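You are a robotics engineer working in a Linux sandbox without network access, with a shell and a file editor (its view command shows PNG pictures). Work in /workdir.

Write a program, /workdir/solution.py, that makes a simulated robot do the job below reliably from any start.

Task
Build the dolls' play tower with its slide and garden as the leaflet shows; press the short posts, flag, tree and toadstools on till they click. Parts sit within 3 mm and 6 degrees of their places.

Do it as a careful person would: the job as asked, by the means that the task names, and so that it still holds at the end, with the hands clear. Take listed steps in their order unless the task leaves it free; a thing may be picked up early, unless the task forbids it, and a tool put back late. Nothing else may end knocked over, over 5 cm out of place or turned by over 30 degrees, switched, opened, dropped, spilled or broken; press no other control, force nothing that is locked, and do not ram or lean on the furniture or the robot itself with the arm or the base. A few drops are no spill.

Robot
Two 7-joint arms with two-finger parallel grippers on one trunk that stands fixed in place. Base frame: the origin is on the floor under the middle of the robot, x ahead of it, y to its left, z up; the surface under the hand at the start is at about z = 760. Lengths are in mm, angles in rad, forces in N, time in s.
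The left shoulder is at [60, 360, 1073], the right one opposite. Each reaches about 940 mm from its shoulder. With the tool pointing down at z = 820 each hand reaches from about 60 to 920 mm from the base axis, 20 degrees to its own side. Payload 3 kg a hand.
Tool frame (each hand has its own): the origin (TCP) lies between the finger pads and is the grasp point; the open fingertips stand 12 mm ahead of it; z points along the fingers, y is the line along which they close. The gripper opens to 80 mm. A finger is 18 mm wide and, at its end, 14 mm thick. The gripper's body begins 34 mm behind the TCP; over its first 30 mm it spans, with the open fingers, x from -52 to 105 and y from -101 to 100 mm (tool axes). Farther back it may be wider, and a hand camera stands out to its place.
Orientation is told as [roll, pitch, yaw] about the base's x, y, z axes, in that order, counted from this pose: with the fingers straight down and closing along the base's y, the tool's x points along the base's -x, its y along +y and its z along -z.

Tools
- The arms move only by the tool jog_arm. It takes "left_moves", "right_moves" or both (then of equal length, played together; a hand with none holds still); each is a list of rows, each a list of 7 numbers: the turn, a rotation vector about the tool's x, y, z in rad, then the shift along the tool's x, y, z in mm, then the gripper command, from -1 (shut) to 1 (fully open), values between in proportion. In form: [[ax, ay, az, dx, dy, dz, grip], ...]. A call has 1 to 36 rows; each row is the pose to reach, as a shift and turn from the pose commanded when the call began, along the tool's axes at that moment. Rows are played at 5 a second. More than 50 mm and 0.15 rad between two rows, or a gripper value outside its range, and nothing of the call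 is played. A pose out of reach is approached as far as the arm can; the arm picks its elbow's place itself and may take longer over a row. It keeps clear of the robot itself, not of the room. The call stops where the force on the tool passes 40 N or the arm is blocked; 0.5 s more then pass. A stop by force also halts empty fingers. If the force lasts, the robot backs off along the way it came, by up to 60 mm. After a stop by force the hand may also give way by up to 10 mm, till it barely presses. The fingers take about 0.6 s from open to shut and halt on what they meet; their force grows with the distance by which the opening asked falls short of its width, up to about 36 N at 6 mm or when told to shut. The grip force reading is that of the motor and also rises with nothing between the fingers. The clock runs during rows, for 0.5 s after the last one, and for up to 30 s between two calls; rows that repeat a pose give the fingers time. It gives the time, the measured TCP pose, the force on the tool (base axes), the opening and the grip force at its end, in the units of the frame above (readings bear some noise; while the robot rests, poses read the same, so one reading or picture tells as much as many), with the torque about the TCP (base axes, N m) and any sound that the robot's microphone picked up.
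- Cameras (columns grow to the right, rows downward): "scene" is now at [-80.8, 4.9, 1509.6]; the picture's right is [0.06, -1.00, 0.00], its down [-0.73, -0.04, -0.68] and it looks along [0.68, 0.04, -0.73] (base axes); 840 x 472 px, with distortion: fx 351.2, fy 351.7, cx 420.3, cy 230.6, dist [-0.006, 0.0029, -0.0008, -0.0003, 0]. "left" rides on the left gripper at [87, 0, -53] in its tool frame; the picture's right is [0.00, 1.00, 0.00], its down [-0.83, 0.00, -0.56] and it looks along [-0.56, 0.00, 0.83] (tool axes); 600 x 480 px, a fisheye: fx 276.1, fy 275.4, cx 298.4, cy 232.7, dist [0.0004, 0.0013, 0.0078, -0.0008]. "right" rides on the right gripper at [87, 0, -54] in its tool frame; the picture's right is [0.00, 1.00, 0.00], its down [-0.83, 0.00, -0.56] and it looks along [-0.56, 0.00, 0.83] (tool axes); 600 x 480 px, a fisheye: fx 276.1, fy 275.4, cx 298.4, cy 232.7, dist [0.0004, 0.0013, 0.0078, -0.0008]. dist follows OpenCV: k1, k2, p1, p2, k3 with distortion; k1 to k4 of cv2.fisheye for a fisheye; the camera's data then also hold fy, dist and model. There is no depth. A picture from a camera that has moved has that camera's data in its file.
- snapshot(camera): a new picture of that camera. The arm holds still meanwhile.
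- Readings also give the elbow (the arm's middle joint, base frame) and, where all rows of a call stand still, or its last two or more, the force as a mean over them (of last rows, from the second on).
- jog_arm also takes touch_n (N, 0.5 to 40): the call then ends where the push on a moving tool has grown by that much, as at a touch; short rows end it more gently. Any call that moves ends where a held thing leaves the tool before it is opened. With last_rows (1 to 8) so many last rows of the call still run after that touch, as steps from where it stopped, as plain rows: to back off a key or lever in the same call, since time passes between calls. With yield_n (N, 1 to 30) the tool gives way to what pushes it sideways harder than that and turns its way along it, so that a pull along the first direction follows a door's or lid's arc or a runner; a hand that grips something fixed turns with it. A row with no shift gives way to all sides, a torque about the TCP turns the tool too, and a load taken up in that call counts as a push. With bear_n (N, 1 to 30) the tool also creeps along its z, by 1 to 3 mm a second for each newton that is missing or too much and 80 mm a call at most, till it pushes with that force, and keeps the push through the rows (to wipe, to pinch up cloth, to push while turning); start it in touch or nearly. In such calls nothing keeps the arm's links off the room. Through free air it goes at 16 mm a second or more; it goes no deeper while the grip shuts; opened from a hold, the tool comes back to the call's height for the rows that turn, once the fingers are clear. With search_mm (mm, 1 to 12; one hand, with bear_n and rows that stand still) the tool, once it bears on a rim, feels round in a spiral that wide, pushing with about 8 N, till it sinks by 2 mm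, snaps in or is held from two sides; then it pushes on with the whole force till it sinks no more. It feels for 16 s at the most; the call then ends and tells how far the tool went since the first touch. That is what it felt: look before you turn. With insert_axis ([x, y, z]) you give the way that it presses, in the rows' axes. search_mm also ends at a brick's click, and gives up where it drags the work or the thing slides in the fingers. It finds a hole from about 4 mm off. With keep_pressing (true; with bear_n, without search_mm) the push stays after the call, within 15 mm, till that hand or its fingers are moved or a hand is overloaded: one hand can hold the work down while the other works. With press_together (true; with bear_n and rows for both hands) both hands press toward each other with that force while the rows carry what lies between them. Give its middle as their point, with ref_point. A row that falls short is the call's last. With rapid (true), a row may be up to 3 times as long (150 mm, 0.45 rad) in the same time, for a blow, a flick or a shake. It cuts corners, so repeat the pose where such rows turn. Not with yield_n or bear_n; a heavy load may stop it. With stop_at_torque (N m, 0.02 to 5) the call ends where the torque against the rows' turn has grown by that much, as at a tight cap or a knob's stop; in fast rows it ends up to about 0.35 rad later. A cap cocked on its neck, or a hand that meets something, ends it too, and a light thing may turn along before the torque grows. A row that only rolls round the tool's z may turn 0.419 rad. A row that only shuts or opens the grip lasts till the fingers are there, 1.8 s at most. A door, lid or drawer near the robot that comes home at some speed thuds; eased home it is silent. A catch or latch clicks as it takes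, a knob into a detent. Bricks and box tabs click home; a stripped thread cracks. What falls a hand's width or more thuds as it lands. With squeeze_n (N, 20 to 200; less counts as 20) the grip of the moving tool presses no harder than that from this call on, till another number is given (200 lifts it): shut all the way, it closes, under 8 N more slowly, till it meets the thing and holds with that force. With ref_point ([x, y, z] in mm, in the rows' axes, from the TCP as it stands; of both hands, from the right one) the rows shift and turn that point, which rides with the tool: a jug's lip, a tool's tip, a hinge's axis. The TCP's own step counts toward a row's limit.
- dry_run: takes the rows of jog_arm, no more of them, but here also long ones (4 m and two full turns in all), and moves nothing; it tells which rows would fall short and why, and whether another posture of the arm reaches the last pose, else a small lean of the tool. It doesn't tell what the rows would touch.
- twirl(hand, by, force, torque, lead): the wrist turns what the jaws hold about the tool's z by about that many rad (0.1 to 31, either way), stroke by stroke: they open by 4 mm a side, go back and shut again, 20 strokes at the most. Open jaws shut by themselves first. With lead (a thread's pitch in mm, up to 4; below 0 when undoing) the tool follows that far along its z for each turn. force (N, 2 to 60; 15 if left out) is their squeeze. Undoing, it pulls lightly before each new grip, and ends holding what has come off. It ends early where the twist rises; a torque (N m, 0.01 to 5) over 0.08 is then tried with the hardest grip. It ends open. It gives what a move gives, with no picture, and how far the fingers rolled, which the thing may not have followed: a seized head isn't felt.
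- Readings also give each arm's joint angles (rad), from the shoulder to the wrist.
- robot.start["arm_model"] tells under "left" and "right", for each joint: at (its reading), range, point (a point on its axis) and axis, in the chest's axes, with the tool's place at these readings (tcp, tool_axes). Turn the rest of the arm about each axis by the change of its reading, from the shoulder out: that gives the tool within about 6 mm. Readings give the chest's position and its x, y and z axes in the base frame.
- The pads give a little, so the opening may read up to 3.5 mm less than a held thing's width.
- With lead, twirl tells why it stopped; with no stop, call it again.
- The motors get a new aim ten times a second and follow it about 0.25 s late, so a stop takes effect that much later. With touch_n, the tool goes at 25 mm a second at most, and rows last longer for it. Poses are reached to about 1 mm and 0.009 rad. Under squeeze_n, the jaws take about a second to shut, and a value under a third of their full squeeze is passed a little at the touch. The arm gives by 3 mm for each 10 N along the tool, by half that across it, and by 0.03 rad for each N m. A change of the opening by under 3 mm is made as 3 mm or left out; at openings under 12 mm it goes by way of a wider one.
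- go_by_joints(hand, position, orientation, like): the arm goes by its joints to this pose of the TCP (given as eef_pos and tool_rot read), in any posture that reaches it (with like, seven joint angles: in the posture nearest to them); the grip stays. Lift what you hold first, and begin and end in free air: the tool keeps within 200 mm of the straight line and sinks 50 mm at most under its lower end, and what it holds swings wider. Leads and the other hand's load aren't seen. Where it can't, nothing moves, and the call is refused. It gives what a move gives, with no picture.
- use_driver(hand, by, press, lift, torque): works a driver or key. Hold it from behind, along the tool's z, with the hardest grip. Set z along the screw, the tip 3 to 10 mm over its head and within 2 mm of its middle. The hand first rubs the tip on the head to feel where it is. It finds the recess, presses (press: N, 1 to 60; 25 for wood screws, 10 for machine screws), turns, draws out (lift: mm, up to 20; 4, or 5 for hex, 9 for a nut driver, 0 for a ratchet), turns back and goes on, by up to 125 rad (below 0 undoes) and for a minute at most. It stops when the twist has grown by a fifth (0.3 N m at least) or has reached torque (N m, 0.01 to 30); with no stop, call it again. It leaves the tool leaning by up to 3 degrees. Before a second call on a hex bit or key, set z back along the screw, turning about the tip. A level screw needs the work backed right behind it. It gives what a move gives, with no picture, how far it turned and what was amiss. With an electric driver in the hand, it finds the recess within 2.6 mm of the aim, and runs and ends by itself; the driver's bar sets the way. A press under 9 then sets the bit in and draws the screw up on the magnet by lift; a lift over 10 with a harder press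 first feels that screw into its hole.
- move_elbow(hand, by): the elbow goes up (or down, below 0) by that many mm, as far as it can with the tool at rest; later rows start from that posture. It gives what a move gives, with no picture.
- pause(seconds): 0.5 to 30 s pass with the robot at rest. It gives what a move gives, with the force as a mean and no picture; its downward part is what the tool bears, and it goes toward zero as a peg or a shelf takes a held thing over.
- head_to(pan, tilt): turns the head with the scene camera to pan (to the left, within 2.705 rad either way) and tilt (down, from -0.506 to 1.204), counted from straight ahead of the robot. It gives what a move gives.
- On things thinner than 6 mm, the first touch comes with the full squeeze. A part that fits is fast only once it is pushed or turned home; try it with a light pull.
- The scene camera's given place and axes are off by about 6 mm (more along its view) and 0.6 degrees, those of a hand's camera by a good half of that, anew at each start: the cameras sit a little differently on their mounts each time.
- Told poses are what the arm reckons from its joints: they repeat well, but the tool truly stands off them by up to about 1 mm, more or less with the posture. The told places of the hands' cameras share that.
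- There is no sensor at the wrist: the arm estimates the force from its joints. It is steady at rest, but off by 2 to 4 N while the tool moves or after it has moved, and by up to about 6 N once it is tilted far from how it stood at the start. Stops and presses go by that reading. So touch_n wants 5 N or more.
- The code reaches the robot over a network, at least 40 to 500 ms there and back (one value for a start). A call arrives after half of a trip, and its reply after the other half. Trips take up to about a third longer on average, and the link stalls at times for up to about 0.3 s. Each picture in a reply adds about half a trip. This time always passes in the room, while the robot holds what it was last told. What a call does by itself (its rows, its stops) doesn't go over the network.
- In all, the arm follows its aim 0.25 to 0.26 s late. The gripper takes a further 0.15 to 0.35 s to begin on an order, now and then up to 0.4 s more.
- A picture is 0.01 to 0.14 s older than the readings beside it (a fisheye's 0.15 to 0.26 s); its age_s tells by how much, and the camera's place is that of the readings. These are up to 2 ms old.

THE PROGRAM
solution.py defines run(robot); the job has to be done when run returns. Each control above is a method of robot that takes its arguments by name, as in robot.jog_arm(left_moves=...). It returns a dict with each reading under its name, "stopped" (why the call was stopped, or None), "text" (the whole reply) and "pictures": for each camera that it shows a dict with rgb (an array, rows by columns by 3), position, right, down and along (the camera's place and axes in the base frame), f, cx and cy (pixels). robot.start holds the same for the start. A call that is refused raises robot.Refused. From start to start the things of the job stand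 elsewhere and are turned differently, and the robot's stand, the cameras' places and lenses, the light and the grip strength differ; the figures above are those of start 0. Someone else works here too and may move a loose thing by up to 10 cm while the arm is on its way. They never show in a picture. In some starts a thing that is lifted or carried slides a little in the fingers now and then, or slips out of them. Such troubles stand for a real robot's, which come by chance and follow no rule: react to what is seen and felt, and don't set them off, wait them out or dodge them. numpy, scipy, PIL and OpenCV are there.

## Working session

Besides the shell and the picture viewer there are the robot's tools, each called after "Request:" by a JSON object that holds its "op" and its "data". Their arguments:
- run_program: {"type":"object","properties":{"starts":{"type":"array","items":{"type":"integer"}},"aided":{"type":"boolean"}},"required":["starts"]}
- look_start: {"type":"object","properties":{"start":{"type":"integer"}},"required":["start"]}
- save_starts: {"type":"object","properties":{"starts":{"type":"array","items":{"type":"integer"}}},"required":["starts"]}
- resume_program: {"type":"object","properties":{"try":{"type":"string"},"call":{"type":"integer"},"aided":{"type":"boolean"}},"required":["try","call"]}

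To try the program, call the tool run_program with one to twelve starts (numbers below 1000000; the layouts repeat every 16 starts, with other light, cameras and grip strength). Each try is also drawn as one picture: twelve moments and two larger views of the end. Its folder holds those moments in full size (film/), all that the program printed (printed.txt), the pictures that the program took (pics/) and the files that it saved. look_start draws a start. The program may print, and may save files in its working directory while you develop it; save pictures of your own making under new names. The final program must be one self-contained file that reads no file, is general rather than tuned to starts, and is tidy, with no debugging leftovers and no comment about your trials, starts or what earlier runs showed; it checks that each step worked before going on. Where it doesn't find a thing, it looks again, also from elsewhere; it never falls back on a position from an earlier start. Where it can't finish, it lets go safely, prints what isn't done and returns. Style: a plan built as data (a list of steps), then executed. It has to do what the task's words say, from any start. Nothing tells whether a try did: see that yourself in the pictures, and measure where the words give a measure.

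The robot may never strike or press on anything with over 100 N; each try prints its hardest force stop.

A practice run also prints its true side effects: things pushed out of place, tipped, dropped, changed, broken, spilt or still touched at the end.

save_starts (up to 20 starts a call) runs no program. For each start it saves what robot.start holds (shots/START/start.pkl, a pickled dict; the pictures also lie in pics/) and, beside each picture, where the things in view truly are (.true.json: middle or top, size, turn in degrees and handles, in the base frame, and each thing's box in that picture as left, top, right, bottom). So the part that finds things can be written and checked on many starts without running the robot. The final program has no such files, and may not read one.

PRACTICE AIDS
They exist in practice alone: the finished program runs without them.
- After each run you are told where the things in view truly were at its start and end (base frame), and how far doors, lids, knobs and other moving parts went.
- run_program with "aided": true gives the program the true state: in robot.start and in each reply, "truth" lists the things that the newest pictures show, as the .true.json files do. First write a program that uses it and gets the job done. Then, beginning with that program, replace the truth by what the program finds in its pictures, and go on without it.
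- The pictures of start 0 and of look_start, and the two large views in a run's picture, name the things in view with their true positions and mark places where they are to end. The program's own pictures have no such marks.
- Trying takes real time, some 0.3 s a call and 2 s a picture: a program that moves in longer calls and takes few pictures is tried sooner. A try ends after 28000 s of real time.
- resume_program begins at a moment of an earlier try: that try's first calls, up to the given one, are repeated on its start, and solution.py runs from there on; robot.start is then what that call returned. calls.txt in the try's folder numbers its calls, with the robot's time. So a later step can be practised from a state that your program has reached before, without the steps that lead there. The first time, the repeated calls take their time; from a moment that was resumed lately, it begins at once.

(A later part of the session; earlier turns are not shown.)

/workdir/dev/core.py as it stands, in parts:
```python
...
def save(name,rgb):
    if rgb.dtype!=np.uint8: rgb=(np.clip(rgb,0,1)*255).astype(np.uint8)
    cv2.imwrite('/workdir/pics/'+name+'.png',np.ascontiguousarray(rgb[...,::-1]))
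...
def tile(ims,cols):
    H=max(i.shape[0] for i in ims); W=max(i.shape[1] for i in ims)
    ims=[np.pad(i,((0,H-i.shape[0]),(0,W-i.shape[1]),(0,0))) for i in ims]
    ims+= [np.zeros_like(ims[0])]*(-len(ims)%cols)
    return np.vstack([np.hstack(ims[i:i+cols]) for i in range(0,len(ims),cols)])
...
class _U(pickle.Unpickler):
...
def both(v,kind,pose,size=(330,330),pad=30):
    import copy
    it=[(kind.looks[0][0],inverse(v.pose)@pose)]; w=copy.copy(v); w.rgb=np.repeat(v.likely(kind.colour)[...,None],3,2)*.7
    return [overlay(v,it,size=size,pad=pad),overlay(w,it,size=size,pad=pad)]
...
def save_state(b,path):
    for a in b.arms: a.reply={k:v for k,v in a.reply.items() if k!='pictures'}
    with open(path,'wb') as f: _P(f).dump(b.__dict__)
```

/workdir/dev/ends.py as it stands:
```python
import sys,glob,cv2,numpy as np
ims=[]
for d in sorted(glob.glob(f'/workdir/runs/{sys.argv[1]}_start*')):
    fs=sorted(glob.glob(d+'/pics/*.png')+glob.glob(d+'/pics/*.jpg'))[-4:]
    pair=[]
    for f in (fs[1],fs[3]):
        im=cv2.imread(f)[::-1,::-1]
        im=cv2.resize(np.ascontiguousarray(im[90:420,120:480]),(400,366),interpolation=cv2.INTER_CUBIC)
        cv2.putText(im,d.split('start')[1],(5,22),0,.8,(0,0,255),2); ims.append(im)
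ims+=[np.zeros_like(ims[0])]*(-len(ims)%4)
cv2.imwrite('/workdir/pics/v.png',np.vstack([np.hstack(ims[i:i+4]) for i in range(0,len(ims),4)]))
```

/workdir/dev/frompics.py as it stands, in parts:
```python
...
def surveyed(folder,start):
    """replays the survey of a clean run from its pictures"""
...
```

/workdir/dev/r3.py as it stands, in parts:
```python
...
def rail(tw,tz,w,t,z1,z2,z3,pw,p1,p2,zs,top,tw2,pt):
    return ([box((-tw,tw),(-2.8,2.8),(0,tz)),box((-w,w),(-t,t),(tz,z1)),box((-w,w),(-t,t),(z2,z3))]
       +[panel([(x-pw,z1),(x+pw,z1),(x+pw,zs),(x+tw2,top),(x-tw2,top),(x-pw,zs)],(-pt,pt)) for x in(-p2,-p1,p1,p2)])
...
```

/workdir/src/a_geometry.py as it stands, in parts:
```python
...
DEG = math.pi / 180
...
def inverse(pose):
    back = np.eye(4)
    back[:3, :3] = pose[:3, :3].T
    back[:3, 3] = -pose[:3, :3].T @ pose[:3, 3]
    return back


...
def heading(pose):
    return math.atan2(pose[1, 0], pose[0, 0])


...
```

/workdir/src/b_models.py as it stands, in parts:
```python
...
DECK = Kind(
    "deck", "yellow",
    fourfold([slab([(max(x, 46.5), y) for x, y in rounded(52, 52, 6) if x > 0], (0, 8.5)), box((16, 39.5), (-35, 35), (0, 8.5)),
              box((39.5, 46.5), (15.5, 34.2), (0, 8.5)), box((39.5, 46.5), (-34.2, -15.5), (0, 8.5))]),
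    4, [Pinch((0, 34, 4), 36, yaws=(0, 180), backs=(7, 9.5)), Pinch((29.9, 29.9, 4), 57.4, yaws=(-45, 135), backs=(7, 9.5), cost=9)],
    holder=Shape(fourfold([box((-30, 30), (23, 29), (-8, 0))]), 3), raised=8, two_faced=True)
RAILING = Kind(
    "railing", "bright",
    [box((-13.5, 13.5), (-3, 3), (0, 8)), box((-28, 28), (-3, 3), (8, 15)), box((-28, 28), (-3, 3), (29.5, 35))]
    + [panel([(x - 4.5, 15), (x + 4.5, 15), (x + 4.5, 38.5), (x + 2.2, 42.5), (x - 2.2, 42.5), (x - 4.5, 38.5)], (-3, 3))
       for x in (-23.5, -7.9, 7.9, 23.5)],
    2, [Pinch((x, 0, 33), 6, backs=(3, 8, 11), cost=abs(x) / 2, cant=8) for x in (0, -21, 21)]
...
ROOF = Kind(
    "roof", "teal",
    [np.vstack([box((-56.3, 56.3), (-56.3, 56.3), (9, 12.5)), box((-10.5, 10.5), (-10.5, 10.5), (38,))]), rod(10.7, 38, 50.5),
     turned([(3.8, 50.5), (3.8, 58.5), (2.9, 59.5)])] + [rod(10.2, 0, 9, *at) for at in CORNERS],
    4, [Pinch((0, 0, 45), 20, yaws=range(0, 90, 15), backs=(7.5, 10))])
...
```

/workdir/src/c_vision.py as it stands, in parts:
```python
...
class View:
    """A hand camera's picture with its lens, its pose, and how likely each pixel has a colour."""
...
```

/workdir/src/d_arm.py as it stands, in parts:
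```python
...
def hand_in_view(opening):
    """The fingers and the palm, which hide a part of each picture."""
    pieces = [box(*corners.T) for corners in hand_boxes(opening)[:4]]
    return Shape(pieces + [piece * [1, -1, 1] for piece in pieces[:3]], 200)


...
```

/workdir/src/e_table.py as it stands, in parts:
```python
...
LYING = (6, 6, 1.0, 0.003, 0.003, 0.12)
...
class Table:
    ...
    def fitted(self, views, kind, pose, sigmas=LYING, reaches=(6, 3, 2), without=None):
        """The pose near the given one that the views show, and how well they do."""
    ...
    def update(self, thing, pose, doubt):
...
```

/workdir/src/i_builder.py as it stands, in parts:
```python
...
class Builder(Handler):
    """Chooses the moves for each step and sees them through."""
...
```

View /workdir/pics/v.png

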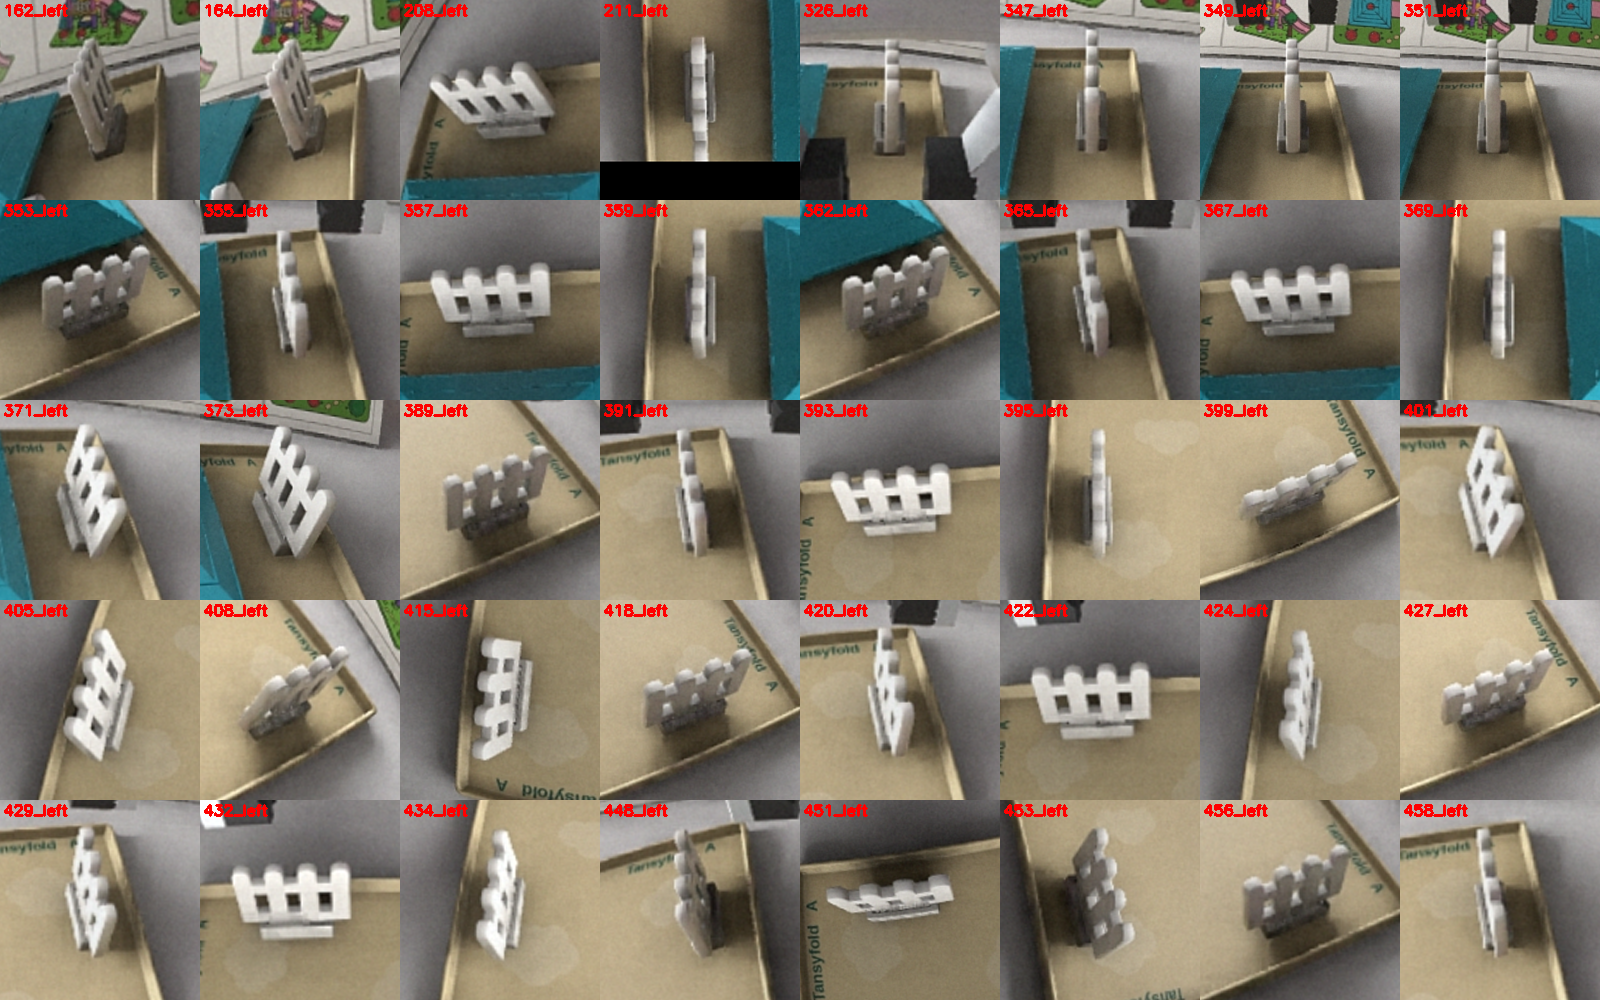

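```bash
cd /workdir/dev && cat > t158b.py <<'EOF'
from frompics import *
folder='060_start158'
b,views,r=surveyed(folder,158)
del b.travel,b.look
for a in b.arms: a.robot=None
save_state(b,'/tmp/s158.pkl')
for p in b.table.parts:
    if p.kind is RAILING: print(p.pose[:3,3],heading(p.pose)/DEG,p.lost)
EOF
python t158b.py | tail -8
cat > c158.py <<'EOF'
from core import *
import core
def load(path):
    b=Builder.__new__(Builder); b.__dict__.update(core._U(open(path,'rb')).load()); return b
def view(b,folder,name,width=17):
    f=f'/workdir/runs/{folder}/pics/{name}'; arm=b.arms['right' in name]
    v=View({**json.load(open(f+'.json')),'rgb':cv2.imread(f+'.png')[...,::-1]},arm); v.tool=v.told@inverse(arm.camera); v.hand=hand_in_view(width); return v
EOF
cat > t158c.py <<'EOF'
from c158 import *
b=load('/tmp/s158.pkl'); t=b.table
rails=sorted((p for p in t.parts if p.kind is RAILING),key=lambda p:-p.pose[0,3]); rail=rails[0]; t.parts.remove(rails[1])
t.parts=[p for p in t.parts if p.kind is not DECK]
ims=[]
def show(names,narrow,sig=LYING):
    vs=[view(b,'060_start158',f'{n}_left') for n in names]
    for v in vs: v.narrow_white=narrow
    pose,r=t.fitted(vs,RAILING,rail.pose,sig,without=rail)
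    print(names,narrow,r.values,'share %.2f filled %.2f matched %.0f sought %.0f'%(r.share,r.filled,r.matched,r.sought))
    for v in vs:
        _,r=t.fitted([v],RAILING,rail.pose,sig,without=rail); print('     ',r.values,'share %.2f filled %.2f matched %.0f sought %.0f'%(r.share,r.filled,r.matched,r.sought))
        ims.extend(both(v,RAILING,pose,size=(260,260),pad=22))
show([347,349],False,(3,3,.6,.003,.003,.1))
show([353,355,357,359],True)
t.parts=[p for p in t.parts if p.kind is not ROOF]
show([389,391,393,395],True)
show([399,401],False)
save('v',tile(ims,6))
EOF
python t158c.py
```

```text
left [-3.92 -2.08 -3.87] [ 0.1   0.19 -0.12] 0.91 [673.22  36.44 760.  ]
right [-0.53 -1.47  0.98] [-0.22 -0.39 -0.03] 0.88 [672.25  33.35 760.  ]
tray [-0.93 -0.84  0.45  0.    0.   -0.  ] 0.7 1820
tray [ 0.1  -0.72  0.27  0.    0.   -0.  ] 0.58 1550
[739.08 224.77 765.29] -179.56154194285202 False
[877.71 227.82 765.35] 174.20407187331685 False
[347, 349] False [ 1.18 -1.05  0.09  0.   -0.    0.04] share 0.32 filled 0.75 matched 137 sought 503
      [ 1.03 -2.22  0.06  0.   -0.   -0.  ] share 0.42 filled 0.80 matched 78 sought 219
      [ 1.62 -1.38  0.18  0.   -0.    0.05] share 0.28 filled 0.77 matched 65 sought 280
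[353, 355, 357, 359] True [-1.   -1.91 -0.02  0.    0.    0.08] share 0.54 filled 0.89 matched 543 sought 1035
      [ 0.07 -2.75  0.18 -0.   -0.    0.09] share 0.69 filled 0.83 matched 181 sought 266
      [-0.45  0.15  0.   -0.    0.    0.01] share 0.45 filled 0.85 matched 157 sought 378
      [-1.1  -2.04  0.17  0.   -0.    0.11] share 0.75 filled 0.91 matched 249 sought 335
      [-0.55 -1.04 -0.03 -0.    0.    0.11] share 0.97 filled 1.00 matched 279 sought 288
[389, 391, 393, 395] True [-1.44 -1.56  0.22  0.    0.    0.1 ] share 0.62 filled 0.81 matched 757 sought 1253
      [ 0.75 -1.71 -0.06 -0.    0.    0.1 ] share 0.37 filled 0.58 matched 95 sought 266
      [ 0.94 -0.16  0.04 -0.    0.   -0.  ] share 0.55 filled 0.85 matched 118 sought 278
      [-1.39 -1.88  0.15  0.    0.    0.1 ] share 0.72 filled 0.83 matched 241 sought 336
      [-1.74 -1.48  0.01  0.   -0.    0.1 ] share 0.96 filled 0.97 matched 383 sought 414
[399, 401] False [ 0.89 -2.71 -0.02  0.   -0.    0.09] share 0.55 filled 0.87 matched 219 sought 435
      [ 0.42 -2.8   0.01 -0.   -0.    0.11] share 0.58 filled 0.91 matched 123 sought 230
      [ 0.47 -1.39  0.03  0.    0.    0.01] share 0.56 filled 0.85 matched 93 sought 197
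```

View /workdir/pics/v.png

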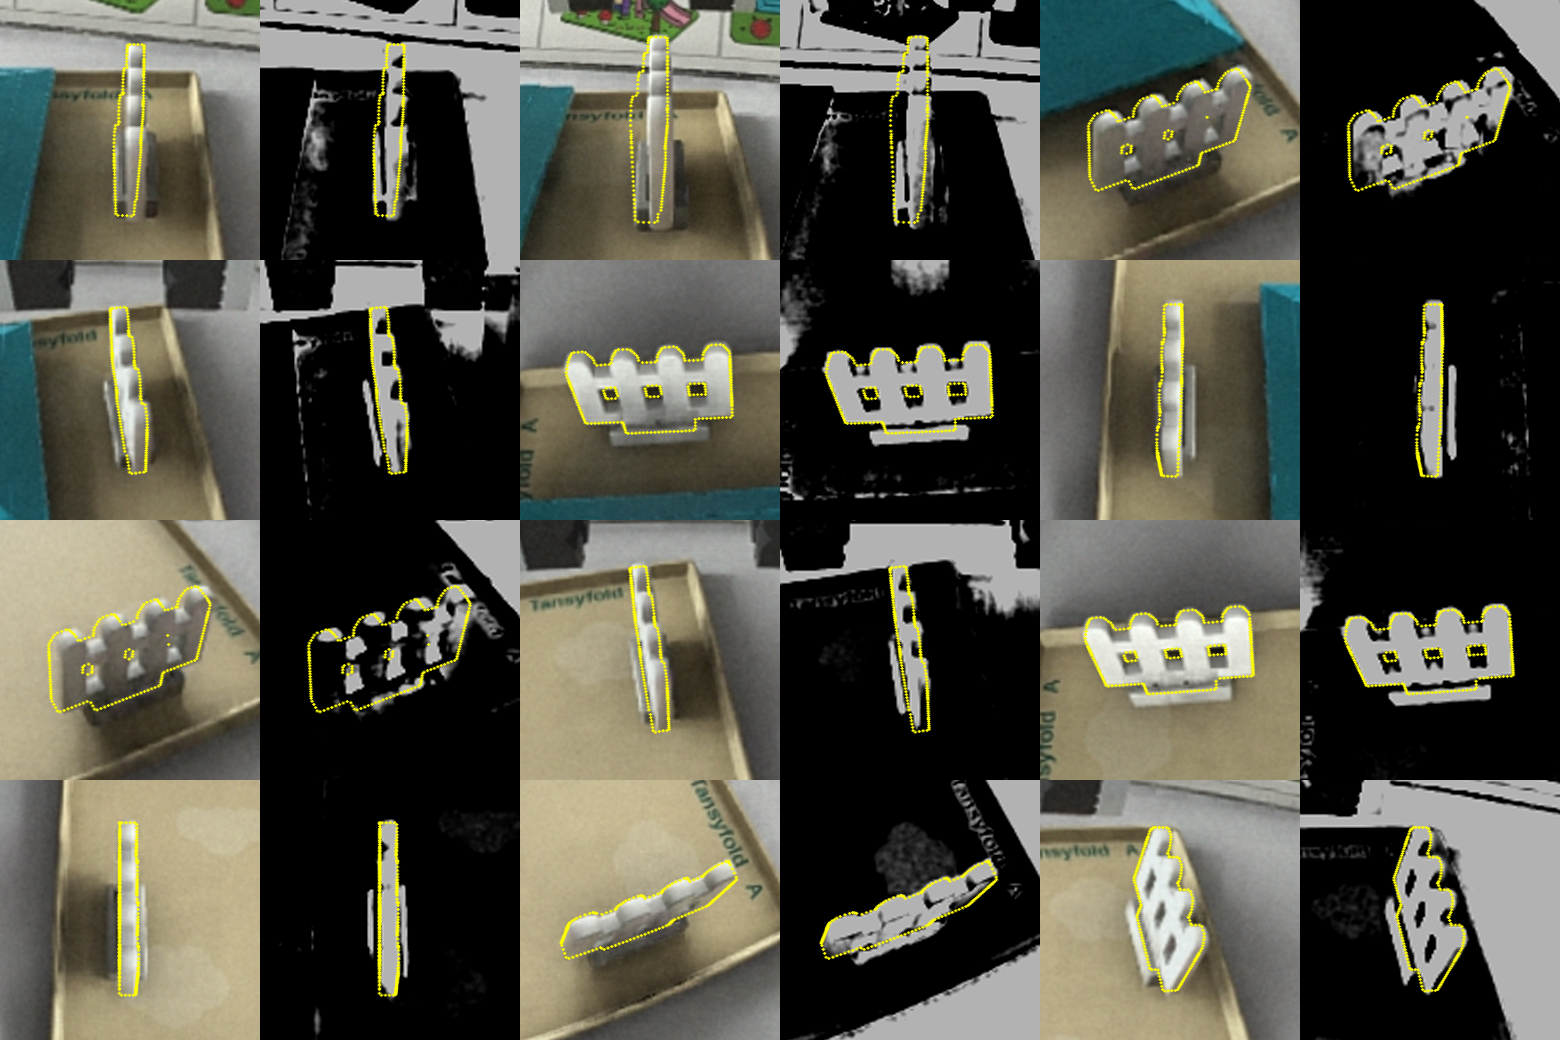

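```bash
cd /workdir && md5sum solution.py old/clean_059.py && cat dev/cfg.json && ls && wc -l src/*.py solution.py && python dev/ends.py 060 | tail -20
```

```text
2bd5b2765010c307992719e6776be438  solution.py
2bd5b2765010c307992719e6776be438  old/clean_059.py
{}
__pycache__
build.sh
dev
old
pics
runs
shots
solution.py
src
start0
   218 src/a_geometry.py
   223 src/b_models.py
   351 src/c_vision.py
   259 src/d_arm.py
   424 src/e_table.py
   303 src/f_planner.py
   232 src/g_survey.py
   415 src/h_hands.py
   217 src/i_builder.py
  2605 solution.py
  5247 total
```

```bash
cd /workdir && cat src/g_survey.py && cat src/e_table.py
```

```text
# ---------------------------------------------------------------------------
# Moving about and looking
# ---------------------------------------------------------------------------

# Views round a place: the spin and tilt of the hand (degrees) and the camera's distance.
CALIBRATION_VIEWS = [(0, 0, 260), (75, 25, 215), (0, -18, 290), (-85, 5, 250), (-170, 32, 200), (-170, 0, 250)]
SEARCH_VIEWS = [(75, 0, 210), (0, 5, 210), (-85, 0, 210), (-170, 10, 210)]
# Where the hands look out from, ahead and to their own side: at first, and if that was not enough.
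LOOKOUTS, MORE_LOOKOUTS = [(540, 330), (620, 110)], [(760, 330), (420, 200)]
# Where a hand looks at a tray from: ahead of its middle, to the hand's own side and above the table.
TRAY_VIEWS = [(-100, -30, 220), (-30, 110, 290), (120, 90, 290), (90, -40, 220)]
# With more parts missing than this, the survey is made afresh.
FEW_PARTS = 3
# The pictures tell the table's height no better than this; within it, the told height holds.
HEIGHT_DOUBT = 3.5
# How far the tool may truly stand from its told pose.
POSTURE_SLACK = (0.6, 0.6, 0.6, 0.0015, 0.0015, 0.0015)


class Surveyor:
    """Moves the hands freely and keeps the table's state up to date."""

    def __init__(self, robot):
        self.arms = [Arm(robot, "left"), Arm(robot, "right")]
        self.table = Table()
        self.hold = None

    def upright(self, arm, x, y, height):
        """The pose with the fingers down at a height above the table, as nearly as the arm reaches."""
        return arm.drawn_in(arm.posed(np.array([x, y, self.table.height + height]), -UP, 0.0))

    def cross(self, arm, goal):
        hold = self.hold
        arm.raise_elbow()
        if hold and hold.arm is arm:
            arm.move(Planner(self.table, hold.part).route(arm, goal, hold.width, hold.load), 30)
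        else:
            arm.move(Planner(self.table).route(arm, goal, arm.opening), 38)
        arm.raise_elbow()

    def travel(self, arm, goal):
        """Takes a hand, with what it holds, to a pose in free air, and first unwinds the arm high up if it needs that."""
        if arm.wound:
            neutral = self.upright(arm, NEUTRAL_HAND[0], arm.side * NEUTRAL_HAND[1], 380)
            with suppress(Trouble):
                self.cross(arm, neutral)
            with suppress(Trouble):
                if arm.pose[2, 3] > neutral[2, 3] - 80:
                    arm.unwind(neutral)
        self.cross(arm, goal)

    def look(self, arm):
        view = arm.look()
        if self.hold:
            self.hold.part.pose = self.hold.pose
        return view

    def glance(self, arm, pose):
        """A view from a pose, or from as near to it as the hand gets."""
        planner = Planner(self.table)
        for _ in range(12):
            if min(planner.room(arm, pose, FULL_OPENING)) > 20 + 40 * bool(self.hold):
                break
            pose = arm.drawn_in(shift(z=20) @ pose)
        with suppress(Trouble):
            self.travel(arm, pose)
        return self.look(arm)

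    def look_round(self, arm, place, outlooks):
        self.call_up(arm)
        return [self.glance(arm, arm.outlook(place, away, spin * DEG, tilt * DEG)) for spin, tilt, away in outlooks]

    def park(self, arm):
        rest = self.upright(arm, PARKED_HAND[0], arm.side * PARKED_HAND[1], 340)
        if distance(arm.pose, rest) > 20:
            self.travel(arm, rest)

    def call_up(self, arm):
        """Gets the other hand out of the way."""
        for other in self.arms:
            if other is not arm:
                self.park(other)

    def nearest_arm(self, place):
        return self.hold.arm if self.hold else min(self.arms, key=lambda arm: np.linalg.norm(arm.shoulder - place))

    def look_out(self, lookouts):
        views = []
        for x, y in lookouts:
            for arm in sorted(self.arms, key=lambda arm: -abs(arm.pose[1, 3])):
                if abs(y) < 250:
                    self.call_up(arm)
                views.append(self.glance(arm, self.upright(arm, x, arm.side * y, 330)))
        return views

    def find_base(self, find, views):
        """Lets a function find the plate or the trays in the views, adding more views if it does not."""
        if not find(views):
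            views += self.look_out(MORE_LOOKOUTS)
            find(views)

    def calibrate(self, arm, views):
        """Finds how the camera really sits on the hand, from the finger pads and the plate in these views."""
        table = self.table
        for leeway, reaches in ((3.0, (20, 12, 6, 3)), (0.02, (4, 3, 2))):
            plate, mount = table.level(table.plate.pose), arm.mount
            sights = table.sights(views, PLATE, plate)
            pads = [(view, pad, "dark", []) for view in views for pad in OPEN_PADS]

            def poses_at(values):
                camera, moved = arm.camera @ mount @ nudge(values[:6]), varied(PLATE, plate, values[6:12])
                slack = dict(zip(views, values[12:].reshape(-1, 6)))
                seen = {view: inverse(view.tool @ nudge(slack[view]) @ camera) @ moved for view in views}
                return [seen[sight[0]] for sight in sights] + [inverse(camera)] * len(pads)

            sigmas = (3, 3, 4, 0.007, 0.007, 0.007) + (8, 8, leeway, 0.001, 0.001, 0.05) + POSTURE_SLACK * len(views)
            result = fit(sights + pads, poses_at, sigmas, reaches)
            if result.share < 0.65:
                raise Trouble("the views of the plate do not agree")
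            arm.mount = mount @ nudge(result.values[:6])
            table.plate.pose = varied(PLATE, plate, result.values[6:12])
            if abs(result.values[8]) > HEIGHT_DOUBT:
                table.height = table.plate.pose[2, 3]
        trace(arm.name, arm.mount[:3, 3], rotation_vector(arm.mount) / DEG, round(result.share, 2), table.plate.pose[:3, 3])

    def view_tray(self, tray):
        (x, y, _), arm = tray.middle, self.nearest_arm(tray.middle)
        self.call_up(arm)
        views = [self.glance(arm, self.upright(arm, x + ahead, y + arm.side * outward, height))
                 for ahead, outward, height in TRAY_VIEWS]
        self.table.measure_tray(views, tray)
        return views

    def take_stock(self, tray_views):
        """Adds the parts of the kit that show best on the trays, clear of the rims."""
        table = self.table
        for kind, _ in KIT:
            found = [(result.score, pose) for tray, views in tray_views.items()
                     for pose, result in table.search(views, kind, tray.covers) if tray.outside(pose[:3, 3]) < -10]
            for _, pose in sorted(found, key=lambda option: -option[0]):
                if table.missing(kind) and not table.overlaps(kind, pose):
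                    table.parts.append(Thing(kind, pose))

    def survey(self):
        """Finds the plate, the trays, the parts and what stands round them."""
        table, views = self.table, self.look_out(LOOKOUTS)
        self.find_base(table.find_plate, views)
        if not table.plate:
            raise Trouble("the plate is not to be seen")
        for arm in self.arms:
            views += self.look_round(arm, table.plate.middle, CALIBRATION_VIEWS)
            self.calibrate(arm, views[-len(CALIBRATION_VIEWS):])
        self.find_base(table.find_trays, views)
        tray_views = {tray: self.view_tray(tray) for tray in sorted(table.trays, key=lambda tray: tray.middle[1])}
        self.take_stock(tray_views)
        views = sum(tray_views.values(), views)
        table.map_clutter(views)
        table.map_bare_spots(views)
        table.holders = [(part.kind, part.pose) for part in table.parts if part.kind.holder]

    def prepare(self):
        """Surveys the table, afresh if the views do not agree or much is missing. The rest counts as lost."""
        for attempts_left in (2, 1, 0):
            self.table = table = Table()
            try:
                self.survey()
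                if sum(table.missing(kind) for kind, _ in KIT) <= FEW_PARTS:
                    break
            except Trouble as trouble:
                if not attempts_left:
                    raise
                print(f"survey: {trouble}")
        for kind, _ in KIT:
            table.parts += [Thing(kind, shift(*table.plate.middle[:2], 0), lost=True) for _ in range(table.missing(kind))]

    def search_at(self, place):
        views = self.look_round(self.nearest_arm(place), place, SEARCH_VIEWS)
        for view in views:
            view.narrow_white = True
        for tray in self.table.trays:
            if tray.outside(place) < 40:
                self.table.measure_tray(views, tray)
        return views

    def seek(self, thing, place, tried):
        """Looks for a lost thing round a place, and more closely where there is a sign of it. Gives the views if it is found."""
        table = self.table
        views = self.search_at(place)
        pose, result = table.fitted(views, thing.kind, thing.pose, without=thing)
        if result.sure and table.accept(thing, pose, result):
            trace("still there", thing.kind.name)
            return views
        if thing is table.plate:
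            return any(table.accept(thing, *found) for found in table.search(views, PLATE)) and views
        if not thing.kind.pale:
            for pose, result in table.search(views, thing.kind, around(place, 200), without=thing):
                if result.sure and result.share > 0.75 and table.accept(thing, pose, result):
                    trace("upright", thing.kind.name, pose[:3, 3], round(result.share, 2))
                    return views
        for spot in table.clues(views, thing, place):
            if all(np.linalg.norm(spot - other) > 15 for other in tried):
                tried.append(spot)
                close = views if np.linalg.norm((spot - place)[:2]) < 45 else self.search_at(spot)
                if table.locate(close, thing, spot):
                    return close
        return None

    def find(self, thing):
        """Looks for a lost thing round its last place, then wherever the hands go, and last for a faint sign where it was."""
        table, tried = self.table, []
        sides = [table.plate.middle + offset for offset in ([-220, 170, 0], [-220, -170, 0], [130, 0, 0])]
        places = [base.middle for base in table.trays + [table.plate]] + sides
        places.sort(key=lambda place: np.linalg.norm(place - thing.middle))
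        ways_to_rest = [(PARKED_HAND[0] + 40, arm.side * (PARKED_HAND[1] - 70), 0) for arm in self.arms]
        thing.searches += 1
        for x, y, _ in [thing.middle] + places + ways_to_rest:
            views = self.seek(thing, np.array([x, y, table.height + 20]), tried)
            if views:
                with suppress(Changed):
                    table.review(views[1], self.others(thing))
                return
        views = self.search_at(np.array([*thing.middle[:2], table.height + 20]))
        pose, result = table.fitted(views, thing.kind, thing.pose, without=thing)
        trace("faint", thing.kind.name, round(result.share, 2), round(result.filled, 2), round(result.matched))
        if result.faint:
            table.accept(thing, pose, result)

    def others(self, *without):
        """The things on the table, but for these and what is held."""
        return [thing for thing in self.table.things if thing not in without and not (self.hold and thing is self.hold.part)]


# ---------------------------------------------------------------------------
# What lies on the table, as far as the pictures have shown it
# ---------------------------------------------------------------------------

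# How far a thing may be expected from its pose: shifts along x, y, z and turns about them.
LYING = (6, 6, 1.0, 0.003, 0.003, 0.12)
SEATED = (1, 1, 4, 0.02, 0.02, 0.05)
ANYHOW = (6, 6, 6, 0.15, 0.15, 0.15)


@dataclass(eq=False)
class Thing:
    kind: Kind
    pose: np.ndarray
    doubt: float = 6.0        # how far off the pose may be
    step: Step = None         # the step that built it in
    clicked: bool = False
    askew: bool = False       # whether it has clicked in pointing another way than it should
    lost: bool = False
    laid_out: bool = False    # whether a hand has laid it where it is
    searches: int = 0
    missed_from: list = field(default_factory=list)   # the camera's places from which it did not show as expected

    def miss(self, view):
        """Takes it for lost, unless a view from the same place has raised that alarm before. Tells whether it does."""
        eye = view.pose[:3, 3]
        self.lost = all(np.linalg.norm(eye - other) > 30 for other in self.missed_from)
        self.missed_from.append(eye)
        return self.lost

    @property
    def middle(self):
        return apply(self.pose, self.kind.solid.middle)

    def outside(self, points):
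        """How far the points lie beside the thing's outline on the table; below 0 within it."""
        return (np.abs(apply(inverse(self.pose), points)[..., :2]) - self.kind.solid.high[:2]).max(-1)

    def covers(self, points):
        return self.outside(points) < 0


def varied(kind, pose, values):
    """The pose, shifted and turned about the kind's middle along the axes in which it is given."""
    middle = apply(pose, kind.solid.middle)
    return shift(*middle) @ nudge(values) @ shift(*-middle) @ pose


def offset_between(kind, pose, other):
    """The distance and the angle between two poses of a kind, leaving out the turns that do not change it."""
    gap = float(np.linalg.norm(apply(pose, kind.solid.middle) - apply(other, kind.solid.middle)))
    if not kind.folds:
        return gap, lean(inverse(pose) @ other)
    return gap, min(angle_between(pose @ alike, other) for alike in kind.turns)


def aligned(kind, pose, like):
    """Of the poses in which the kind looks the same as at pose, the one that is turned most nearly as like is."""
    if kind.folds:
        return min((pose @ alike for alike in kind.turns), key=lambda option: angle_between(option, like))
    between = inverse(pose) @ like
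    return pose @ turn(z=math.atan2(between[1, 0] - between[0, 1], between[0, 0] + between[1, 1]))


def rivals(kind, scored, most):
    """The best of the (score, pose) guesses that are turned unlike each other."""
    scored, chosen = sorted(scored, key=lambda guess: -guess[0]), []
    for score, pose in scored:
        if len(chosen) == most or chosen and score < 0.6 * scored[0][0]:
            break
        if all(offset_between(kind, pose, rival)[1] > 0.45 for rival in chosen):
            chosen.append(pose)
    return chosen


class Table:
    def __init__(self):
        self.height = 760.0
        self.plate = None
        self.trays, self.parts = [], []
        self.clutter = np.zeros((0, 3), np.float32)
        self.bare_spots, self.holders = [], []

    @property
    def things(self):
        return self.parts + [self.plate] * (self.plate is not None)

    @property
    def roofed(self):
        """Whether the roof is on, which shades the railings and keeps the hands from them."""
< truncated lines 323-408 >
... are fast in the plate count as a part of it."""
        looks = [(shape, colour, without) for shape, colour in kind.looks]
        if kind is PLATE:
            looks.append((PLATE_HOLES, "dark", None))
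            looks += [(part.step.shape, part.kind.colour, part) for part in self.parts if part.step and part.kind is SHORT_POST]
        return [(view, shape, colour, self.blockers(view, kind, pose, itself)) for view in views for shape, colour, itself in looks]

    def fitted(self, views, kind, pose, sigmas=LYING, reaches=(6, 3, 2), without=None):
        """The pose near the given one that the views show, and how well they do."""
        sights = self.sights(views, kind, pose, without)
        to_cameras = [inverse(sight[0].pose) for sight in sights]

        def poses_at(values):
            moved = varied(kind, pose, values)
            return [to_camera @ moved for to_camera in to_cameras]

        result = fit(sights, poses_at, sigmas, reaches)
        return varied(kind, pose, result.values), result

    def overlaps(self, kind, pose, without=None, leeway=0.03):
        """Whether a kind at this pose would be in the same place as a known thing."""
        points = apply(pose, kind.solid.surface[::5])
        middle = apply(pose, kind.solid.middle)
        for thing in self.trays if kind is TRAY else self.parts:
            apart = np.linalg.norm(thing.middle - middle)
            if thing is without or thing.lost or apart > thing.kind.solid.radius + kind.solid.radius:
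                continue
            within = (thing.kind.solid.gap(apply(inverse(thing.pose), points)) < -1).mean()
            if apart < 10 or within > (0.03 if thing.kind.colour == kind.colour else leeway):
                return True
        return False

    def search(self, views, kind, allowed=None, rest=None, without=None):
        """Yields the poses at which the views show the kind at rest, best guess first; allowed picks the places to try."""
        if kind in (TRAY, PLATE):
            found, reaches = flat_guesses(views, kind, self.height), (16, 10, 5, 3, 2)
        else:
            found, reaches = guesses(views, kind, shift(z=kind.raised) if rest is None else rest, self.floor, allowed), (8, 5, 3, 2)
        found.sort(key=lambda guess: -guess[0])
        for _ in range(10):
            if not found or found[0][0] < 0.15:
                return
            place = apply(found[0][1], kind.solid.middle)
            here = [np.linalg.norm(apply(pose, kind.solid.middle) - place) < 0.6 * kind.solid.radius for _, pose in found]
            fits = [self.fitted(views, kind, pose, reaches=reaches, without=without)
                    for pose in rivals(kind, list(compress(found, here)), 4)]
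            found = [guess for guess, near in zip(found, here) if not near]
            pose, result = max(fits, key=lambda pair: pair[1].score)
            shows = result.faint and result.filled > 0.62 if kind in (TRAY, PLATE) else result.good and result.filled > 0.7
            if shows and result.matched > 25 and not self.overlaps(kind, pose, without):
                yield pose, result

    def find_plate(self, views):
        self.plate = next((Thing(PLATE, pose) for pose, _ in self.search(views, PLATE)), None)
        return self.plate is not None

    def find_trays(self, views):
        self.trays = []
        for pose, _ in islice(self.search(views, TRAY), TRAY_COUNT):
            self.trays.append(Thing(TRAY, pose))
        return len(self.trays) == TRAY_COUNT

    def free_depths(self, view, thing):
        """How far off a lost thing would show in each direction of a view: up to other parts, but not before like ones."""
        depths = np.full(view.coarse_rays.shape[:2], 2000, np.float32)
        for part in self.parts:
            if not part.lost:
                reached = view.depths(part.kind.solid, part.pose)
                depths = np.minimum(depths, np.where(np.isfinite(reached) & (part.kind.colour == thing.kind.colour), 0, reached))
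        return view.enlarged(cv2.erode(depths, np.ones((2, 2))))

    def clues(self, views, thing, place):
        """Lists the spots round a place where the views show the colour of a lost part, the likeliest first."""
        radius = thing.kind.looks[0][0].radius
        step = float(np.clip(radius / 8, 4, 8))
        cells = level_grid(step)
        allowed = around(place, 240)(cells) & (self.beyond_work(cells) < 110)
        if not allowed.any():
            return []
        cells, allowed = (array[np.ix_(allowed.any(1), allowed.any(0))] for array in (cells, allowed))
        grid = cells[:, :, None] + np.outer(self.height + np.arange(4, 240, step), UP)
        points, votes, voters = grid[allowed], 0, 0
        for view in views:
            local = apply(inverse(view.pose), points)
            pixels = view.pixels(local)
            shown = sample(view.open_part, pixels) * (np.linalg.norm(local, axis=-1) < sample(self.free_depths(view, thing), pixels))
            votes, voters = votes + shown * sample(cv2.dilate(view.likely(thing.kind.colour), None), pixels), voters + shown
        filled = np.zeros(grid.shape[:3], np.float32)
        filled[allowed] = (votes > 1.5) * (votes > 0.7 * voters) * votes * (points[..., 2] > self.floor(points) + 1)
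        density = ndimage.gaussian_filter(filled, radius / 3 / step) - ndimage.gaussian_filter(filled, radius / step)
        density /= 1 + np.linalg.norm((grid - thing.middle)[..., :2], axis=-1) / 300
        spots, evidence, weights = [], grid[filled > 0], filled[filled > 0]
        while len(spots) < 3 and density.max() > 0.01:
            spot = grid[np.unravel_index(density.argmax(), density.shape)]
            density[np.linalg.norm(grid - spot, axis=-1) < radius + 15] = 0
            for _ in range(3):
                spot = np.average(evidence, axis=0, weights=weights * (np.linalg.norm(evidence - spot, axis=1) < 1.2 * radius) + 1e-9)
            if all(np.linalg.norm(spot - other) > 15 for other in spots):
                spots.append(spot)
        return spots

    def locate(self, views, thing, spot):
        """Seeks a lost part at a spot, however it may be turned. Tells whether it was found."""
        kind, found, masked = thing.kind, [], [copy(view) for view in views]
        for view in masked:
            view.open_part = view.open_part * (self.free_depths(view, thing) > np.linalg.norm(spot - view.pose[:3, 3]))
        for pose in rivals(kind, guesses_at(masked, kind, spot), 10):
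            for reaches in ((12, 8, 5), (5, 3, 2)):
                pose, result = self.fitted(views, kind, pose, ANYHOW, reaches, thing)
            found.append((result.score, pose, result))
            rest, middle = kind.toppled(pose), apply(pose, kind.solid.middle)
            floor, base = self.floor(middle[None])[0], middle[2] - apply(rest, kind.solid.middle)[2]
            pose, result = self.fitted(views, kind, shift(*middle[:2], floor if base < floor + 4 else base) @ rest, without=thing)
            found.append((result.score * (1.3 if lean(pose) < 0.05 else 1.2), pose, result))
        trace("locate", kind.name, spot.round(), *[f"| {s:.0f} {p[:3, 3].round()} {lean(p) / DEG:.0f} {r.share:.2f} {r.filled:.2f}" for s, p, r in sorted(found, key=lambda o: -o[0])[:3]])
        _, pose, result = max(found, key=lambda option: option[0])
        return result.good and self.accept(thing, pose, result)

    def supported(self, thing, pose):
        """Whether the thing at this pose would rest on something."""
        points = apply(pose, thing.kind.solid.surface)
        return (points[:, 2].min() > self.height - 4 and ((points[:, 2] - self.floor(points)).min() < 10
                or cKDTree(self.obstacles([thing])).query(points)[0].min() < 6))

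    def accept(self, thing, pose, result):
        """Takes the pose for a lost thing if enough of it shows and it could lie so. Tells whether that is the case."""
        crowded = thing is not self.plate and self.overlaps(thing.kind, pose, thing, 0.2 if result.sure else 0.03)
        if result.matched < 60 or crowded or not self.supported(thing, pose):
            return False
        self.update(thing, pose, 3.0)
        return True

    def update(self, thing, pose, doubt):
        thing.doubt, thing.lost, thing.searches = doubt, False, 0
        if thing.kind.two_faced and pose[2, 2] < 0:
            pose = pose @ shift(z=thing.kind.solid.high[2]) @ turn(x=math.pi)
        if thing is self.plate:
            self.move_plate(pose)
        else:
            thing.pose = aligned(thing.kind, pose, thing.pose)

    def follow(self, view, thing):
        """Brings a thing's pose up to date from a view. Tells whether it is not where it was."""
        kind, sight = thing.kind, view.pose[:3, 3] - thing.middle
        doubt = 2 + sight @ sight / (60 * max(sight[2], 1))
        if doubt > 14:
            return False
        pose, result = self.fitted([view], kind, thing.pose, reaches=(10, 5, 3, 2), without=thing)
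        if result.sought < (250 if thing is self.plate else 50):
            return False
        if not result.sure and result.filled < 0.75:
            rest = shift(*-thing.pose[:2, 3], -self.floor(thing.middle[None])[0]) @ thing.pose
            for other, better in islice(self.search([view], kind, around(thing.middle, 130), rest, thing), 1):
                if better.sure and better.share > result.share + 0.15 and thing.miss(view):
                    trace("elsewhere", kind.name, (other - thing.pose)[:3, 3], round(result.share, 2), round(result.filled, 2), round(better.share, 2))
                    if result.filled < 0.45 and not kind.pale:
                        self.update(thing, other, doubt)
                        thing.lost = True
                    return True
        if not result.good:
            trace("unsure", kind.name, round(result.share, 2), round(result.filled, 2), round(result.sought), round(doubt))
            return result.filled < 0.45 and result.sought > 80 and doubt < 10 and thing.miss(view)
        gap, angle = offset_between(kind, thing.pose, pose)
        moved = gap > doubt + thing.doubt or (angle > 0.2 and result.sure)
        if moved:
            trace("moved", kind.name, (pose - thing.pose)[:3, 3], round(angle, 2), round(result.share, 2), round(doubt))
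        if moved or doubt < 1.2 * thing.doubt:
            self.update(thing, pose, doubt)
        return moved

    def review(self, view, things):
        """Follows those of the things that are loose, and raises Changed if one of them has been moved."""
        moved = [thing.kind.name for thing in things if not (thing.step or thing.lost) and self.follow(view, thing)]
        if moved:
            raise Changed(f"not where it was: {', '.join(moved)}")

    def seat(self, step):
        return self.plate.pose @ step.seat

    def sits(self, part, step):
        """Whether the part is in the step's seat. One that has clicked there is taken to be home."""
        seat = self.seat(step)
        x, y, z = part.middle - apply(seat, part.kind.solid.middle)
        gap, angle = offset_between(part.kind, part.pose, seat)
        near = gap < 12 if part.clicked else math.hypot(x, y) < 3.5 and -6 < z < 2.5 and angle < 0.1
        return part.kind is step.kind and not part.lost and near

    def perched(self, views, part, seat, pose):
        """The measured pose of a part, unless it is a railing under one end of which too much of the deck shows."""
        gaps = []
        for view in views if part.kind is RAILING and not self.roofed else []:
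            facing = unit(apply(inverse(seat), view.pose[:3, 3]))[1]
            points = apply(inverse(view.pose) @ seat, RAILING_ENDS * [1, np.sign(facing), 1])
            upper, pixels = points[RAILING_ENDS[..., 2] > 9], view.pixels(points)
            clear = unhidden(unit(upper), np.linalg.norm(upper, axis=1), self.blockers(view, RAILING, seat, part))
            if abs(facing) > 0.25 and clear.all() and view.shows(pixels).all():
                gaps.append(sample(view.likely(DECK.colour), pixels).mean(1) * np.ptp(RAILING_ENDS[..., 2]))
        trace("gaps", *gaps) if gaps else None  # dev
        gaps = np.mean(gaps or [(0, 0)], axis=0)
        return seat @ RAILING_PERCHES[gaps.argmax()] if np.ptp(gaps) > 3 or gaps.max() > 6.5 else pose

    def blocks(self, part, step):
        """Whether a part lies where the step's part has to come down."""
        points = apply(inverse(self.seat(step)) @ part.pose, part.kind.solid.surface)
        return any(step.kind.solid.gap(points - UP * height).min() < 2 for height in (0, step.travel, 2 * step.travel))

    def depth(self, part):
        """How deep the part stands in one of its seats."""
        offsets = [(step, (part.pose - self.seat(step))[:3, 3]) for step in PLAN if step.kind is part.kind]
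        return max([step.travel - z for step, (x, y, z) in offsets if math.hypot(x, y) < 6 and z > -6] + [0.0])

    def free_spots(self, part):
        """Lists (cost, place) on the bare table where the part could be put, best first."""
        others = np.array([other.middle[:2] for other in self.parts if other is not part])
        found = [((max(170 - np.linalg.norm(others - spot[:2], axis=1).min(), 0) / 30) ** 2
                  + (np.linalg.norm(spot - self.plate.middle) / 300) ** 2, spot) for spot in self.bare_spots]
        return sorted(found, key=lambda pair: pair[0])

    def stands(self, part):
        """Lists (cost, pose, depth) where the part could be set aside upright, on the table or in a holder."""
        kind = part.kind
        if kind.stands:
            yaws = np.arange(0, 2 * math.pi / kind.folds, math.pi / 2) if kind.folds else [0]
            return [(cost, shift(*spot) @ turn(z=yaw), 0.0) for cost, spot in self.free_spots(part) for yaw in yaws][:20]
        return [(4.0, pose, HOLDER_DEPTH) for held, pose in self.holders
                if held is kind and all(other is part or distance(other.pose, pose) > 20 for other in self.parts)]

    def measure_tray(self, views, tray):
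        """Brings a tray's pose up to date, with its holders."""
        pose, result = self.fitted(views, TRAY, self.level(tray.pose), reaches=(16, 8, 5, 3))
        trace("tray", result.values.round(2), round(result.share, 2), round(result.matched))
        if result.share > 0.3:
            moved = self.level(pose) @ inverse(tray.pose)
            self.holders = [(kind, moved @ at if tray.covers(at[:3, 3]) else at) for kind, at in self.holders]
            tray.pose = self.level(pose)

    def move_plate(self, pose):
        """Takes a new pose of the plate, with what is built on it."""
        pose = self.level(pose)
        for part in self.parts:
            if part.step:
                part.pose = pose @ inverse(self.plate.pose) @ part.pose
        self.plate.pose = pose


def around(place, radius):
    return lambda points: np.linalg.norm(points[..., :2] - place[:2], axis=-1) < radius
```

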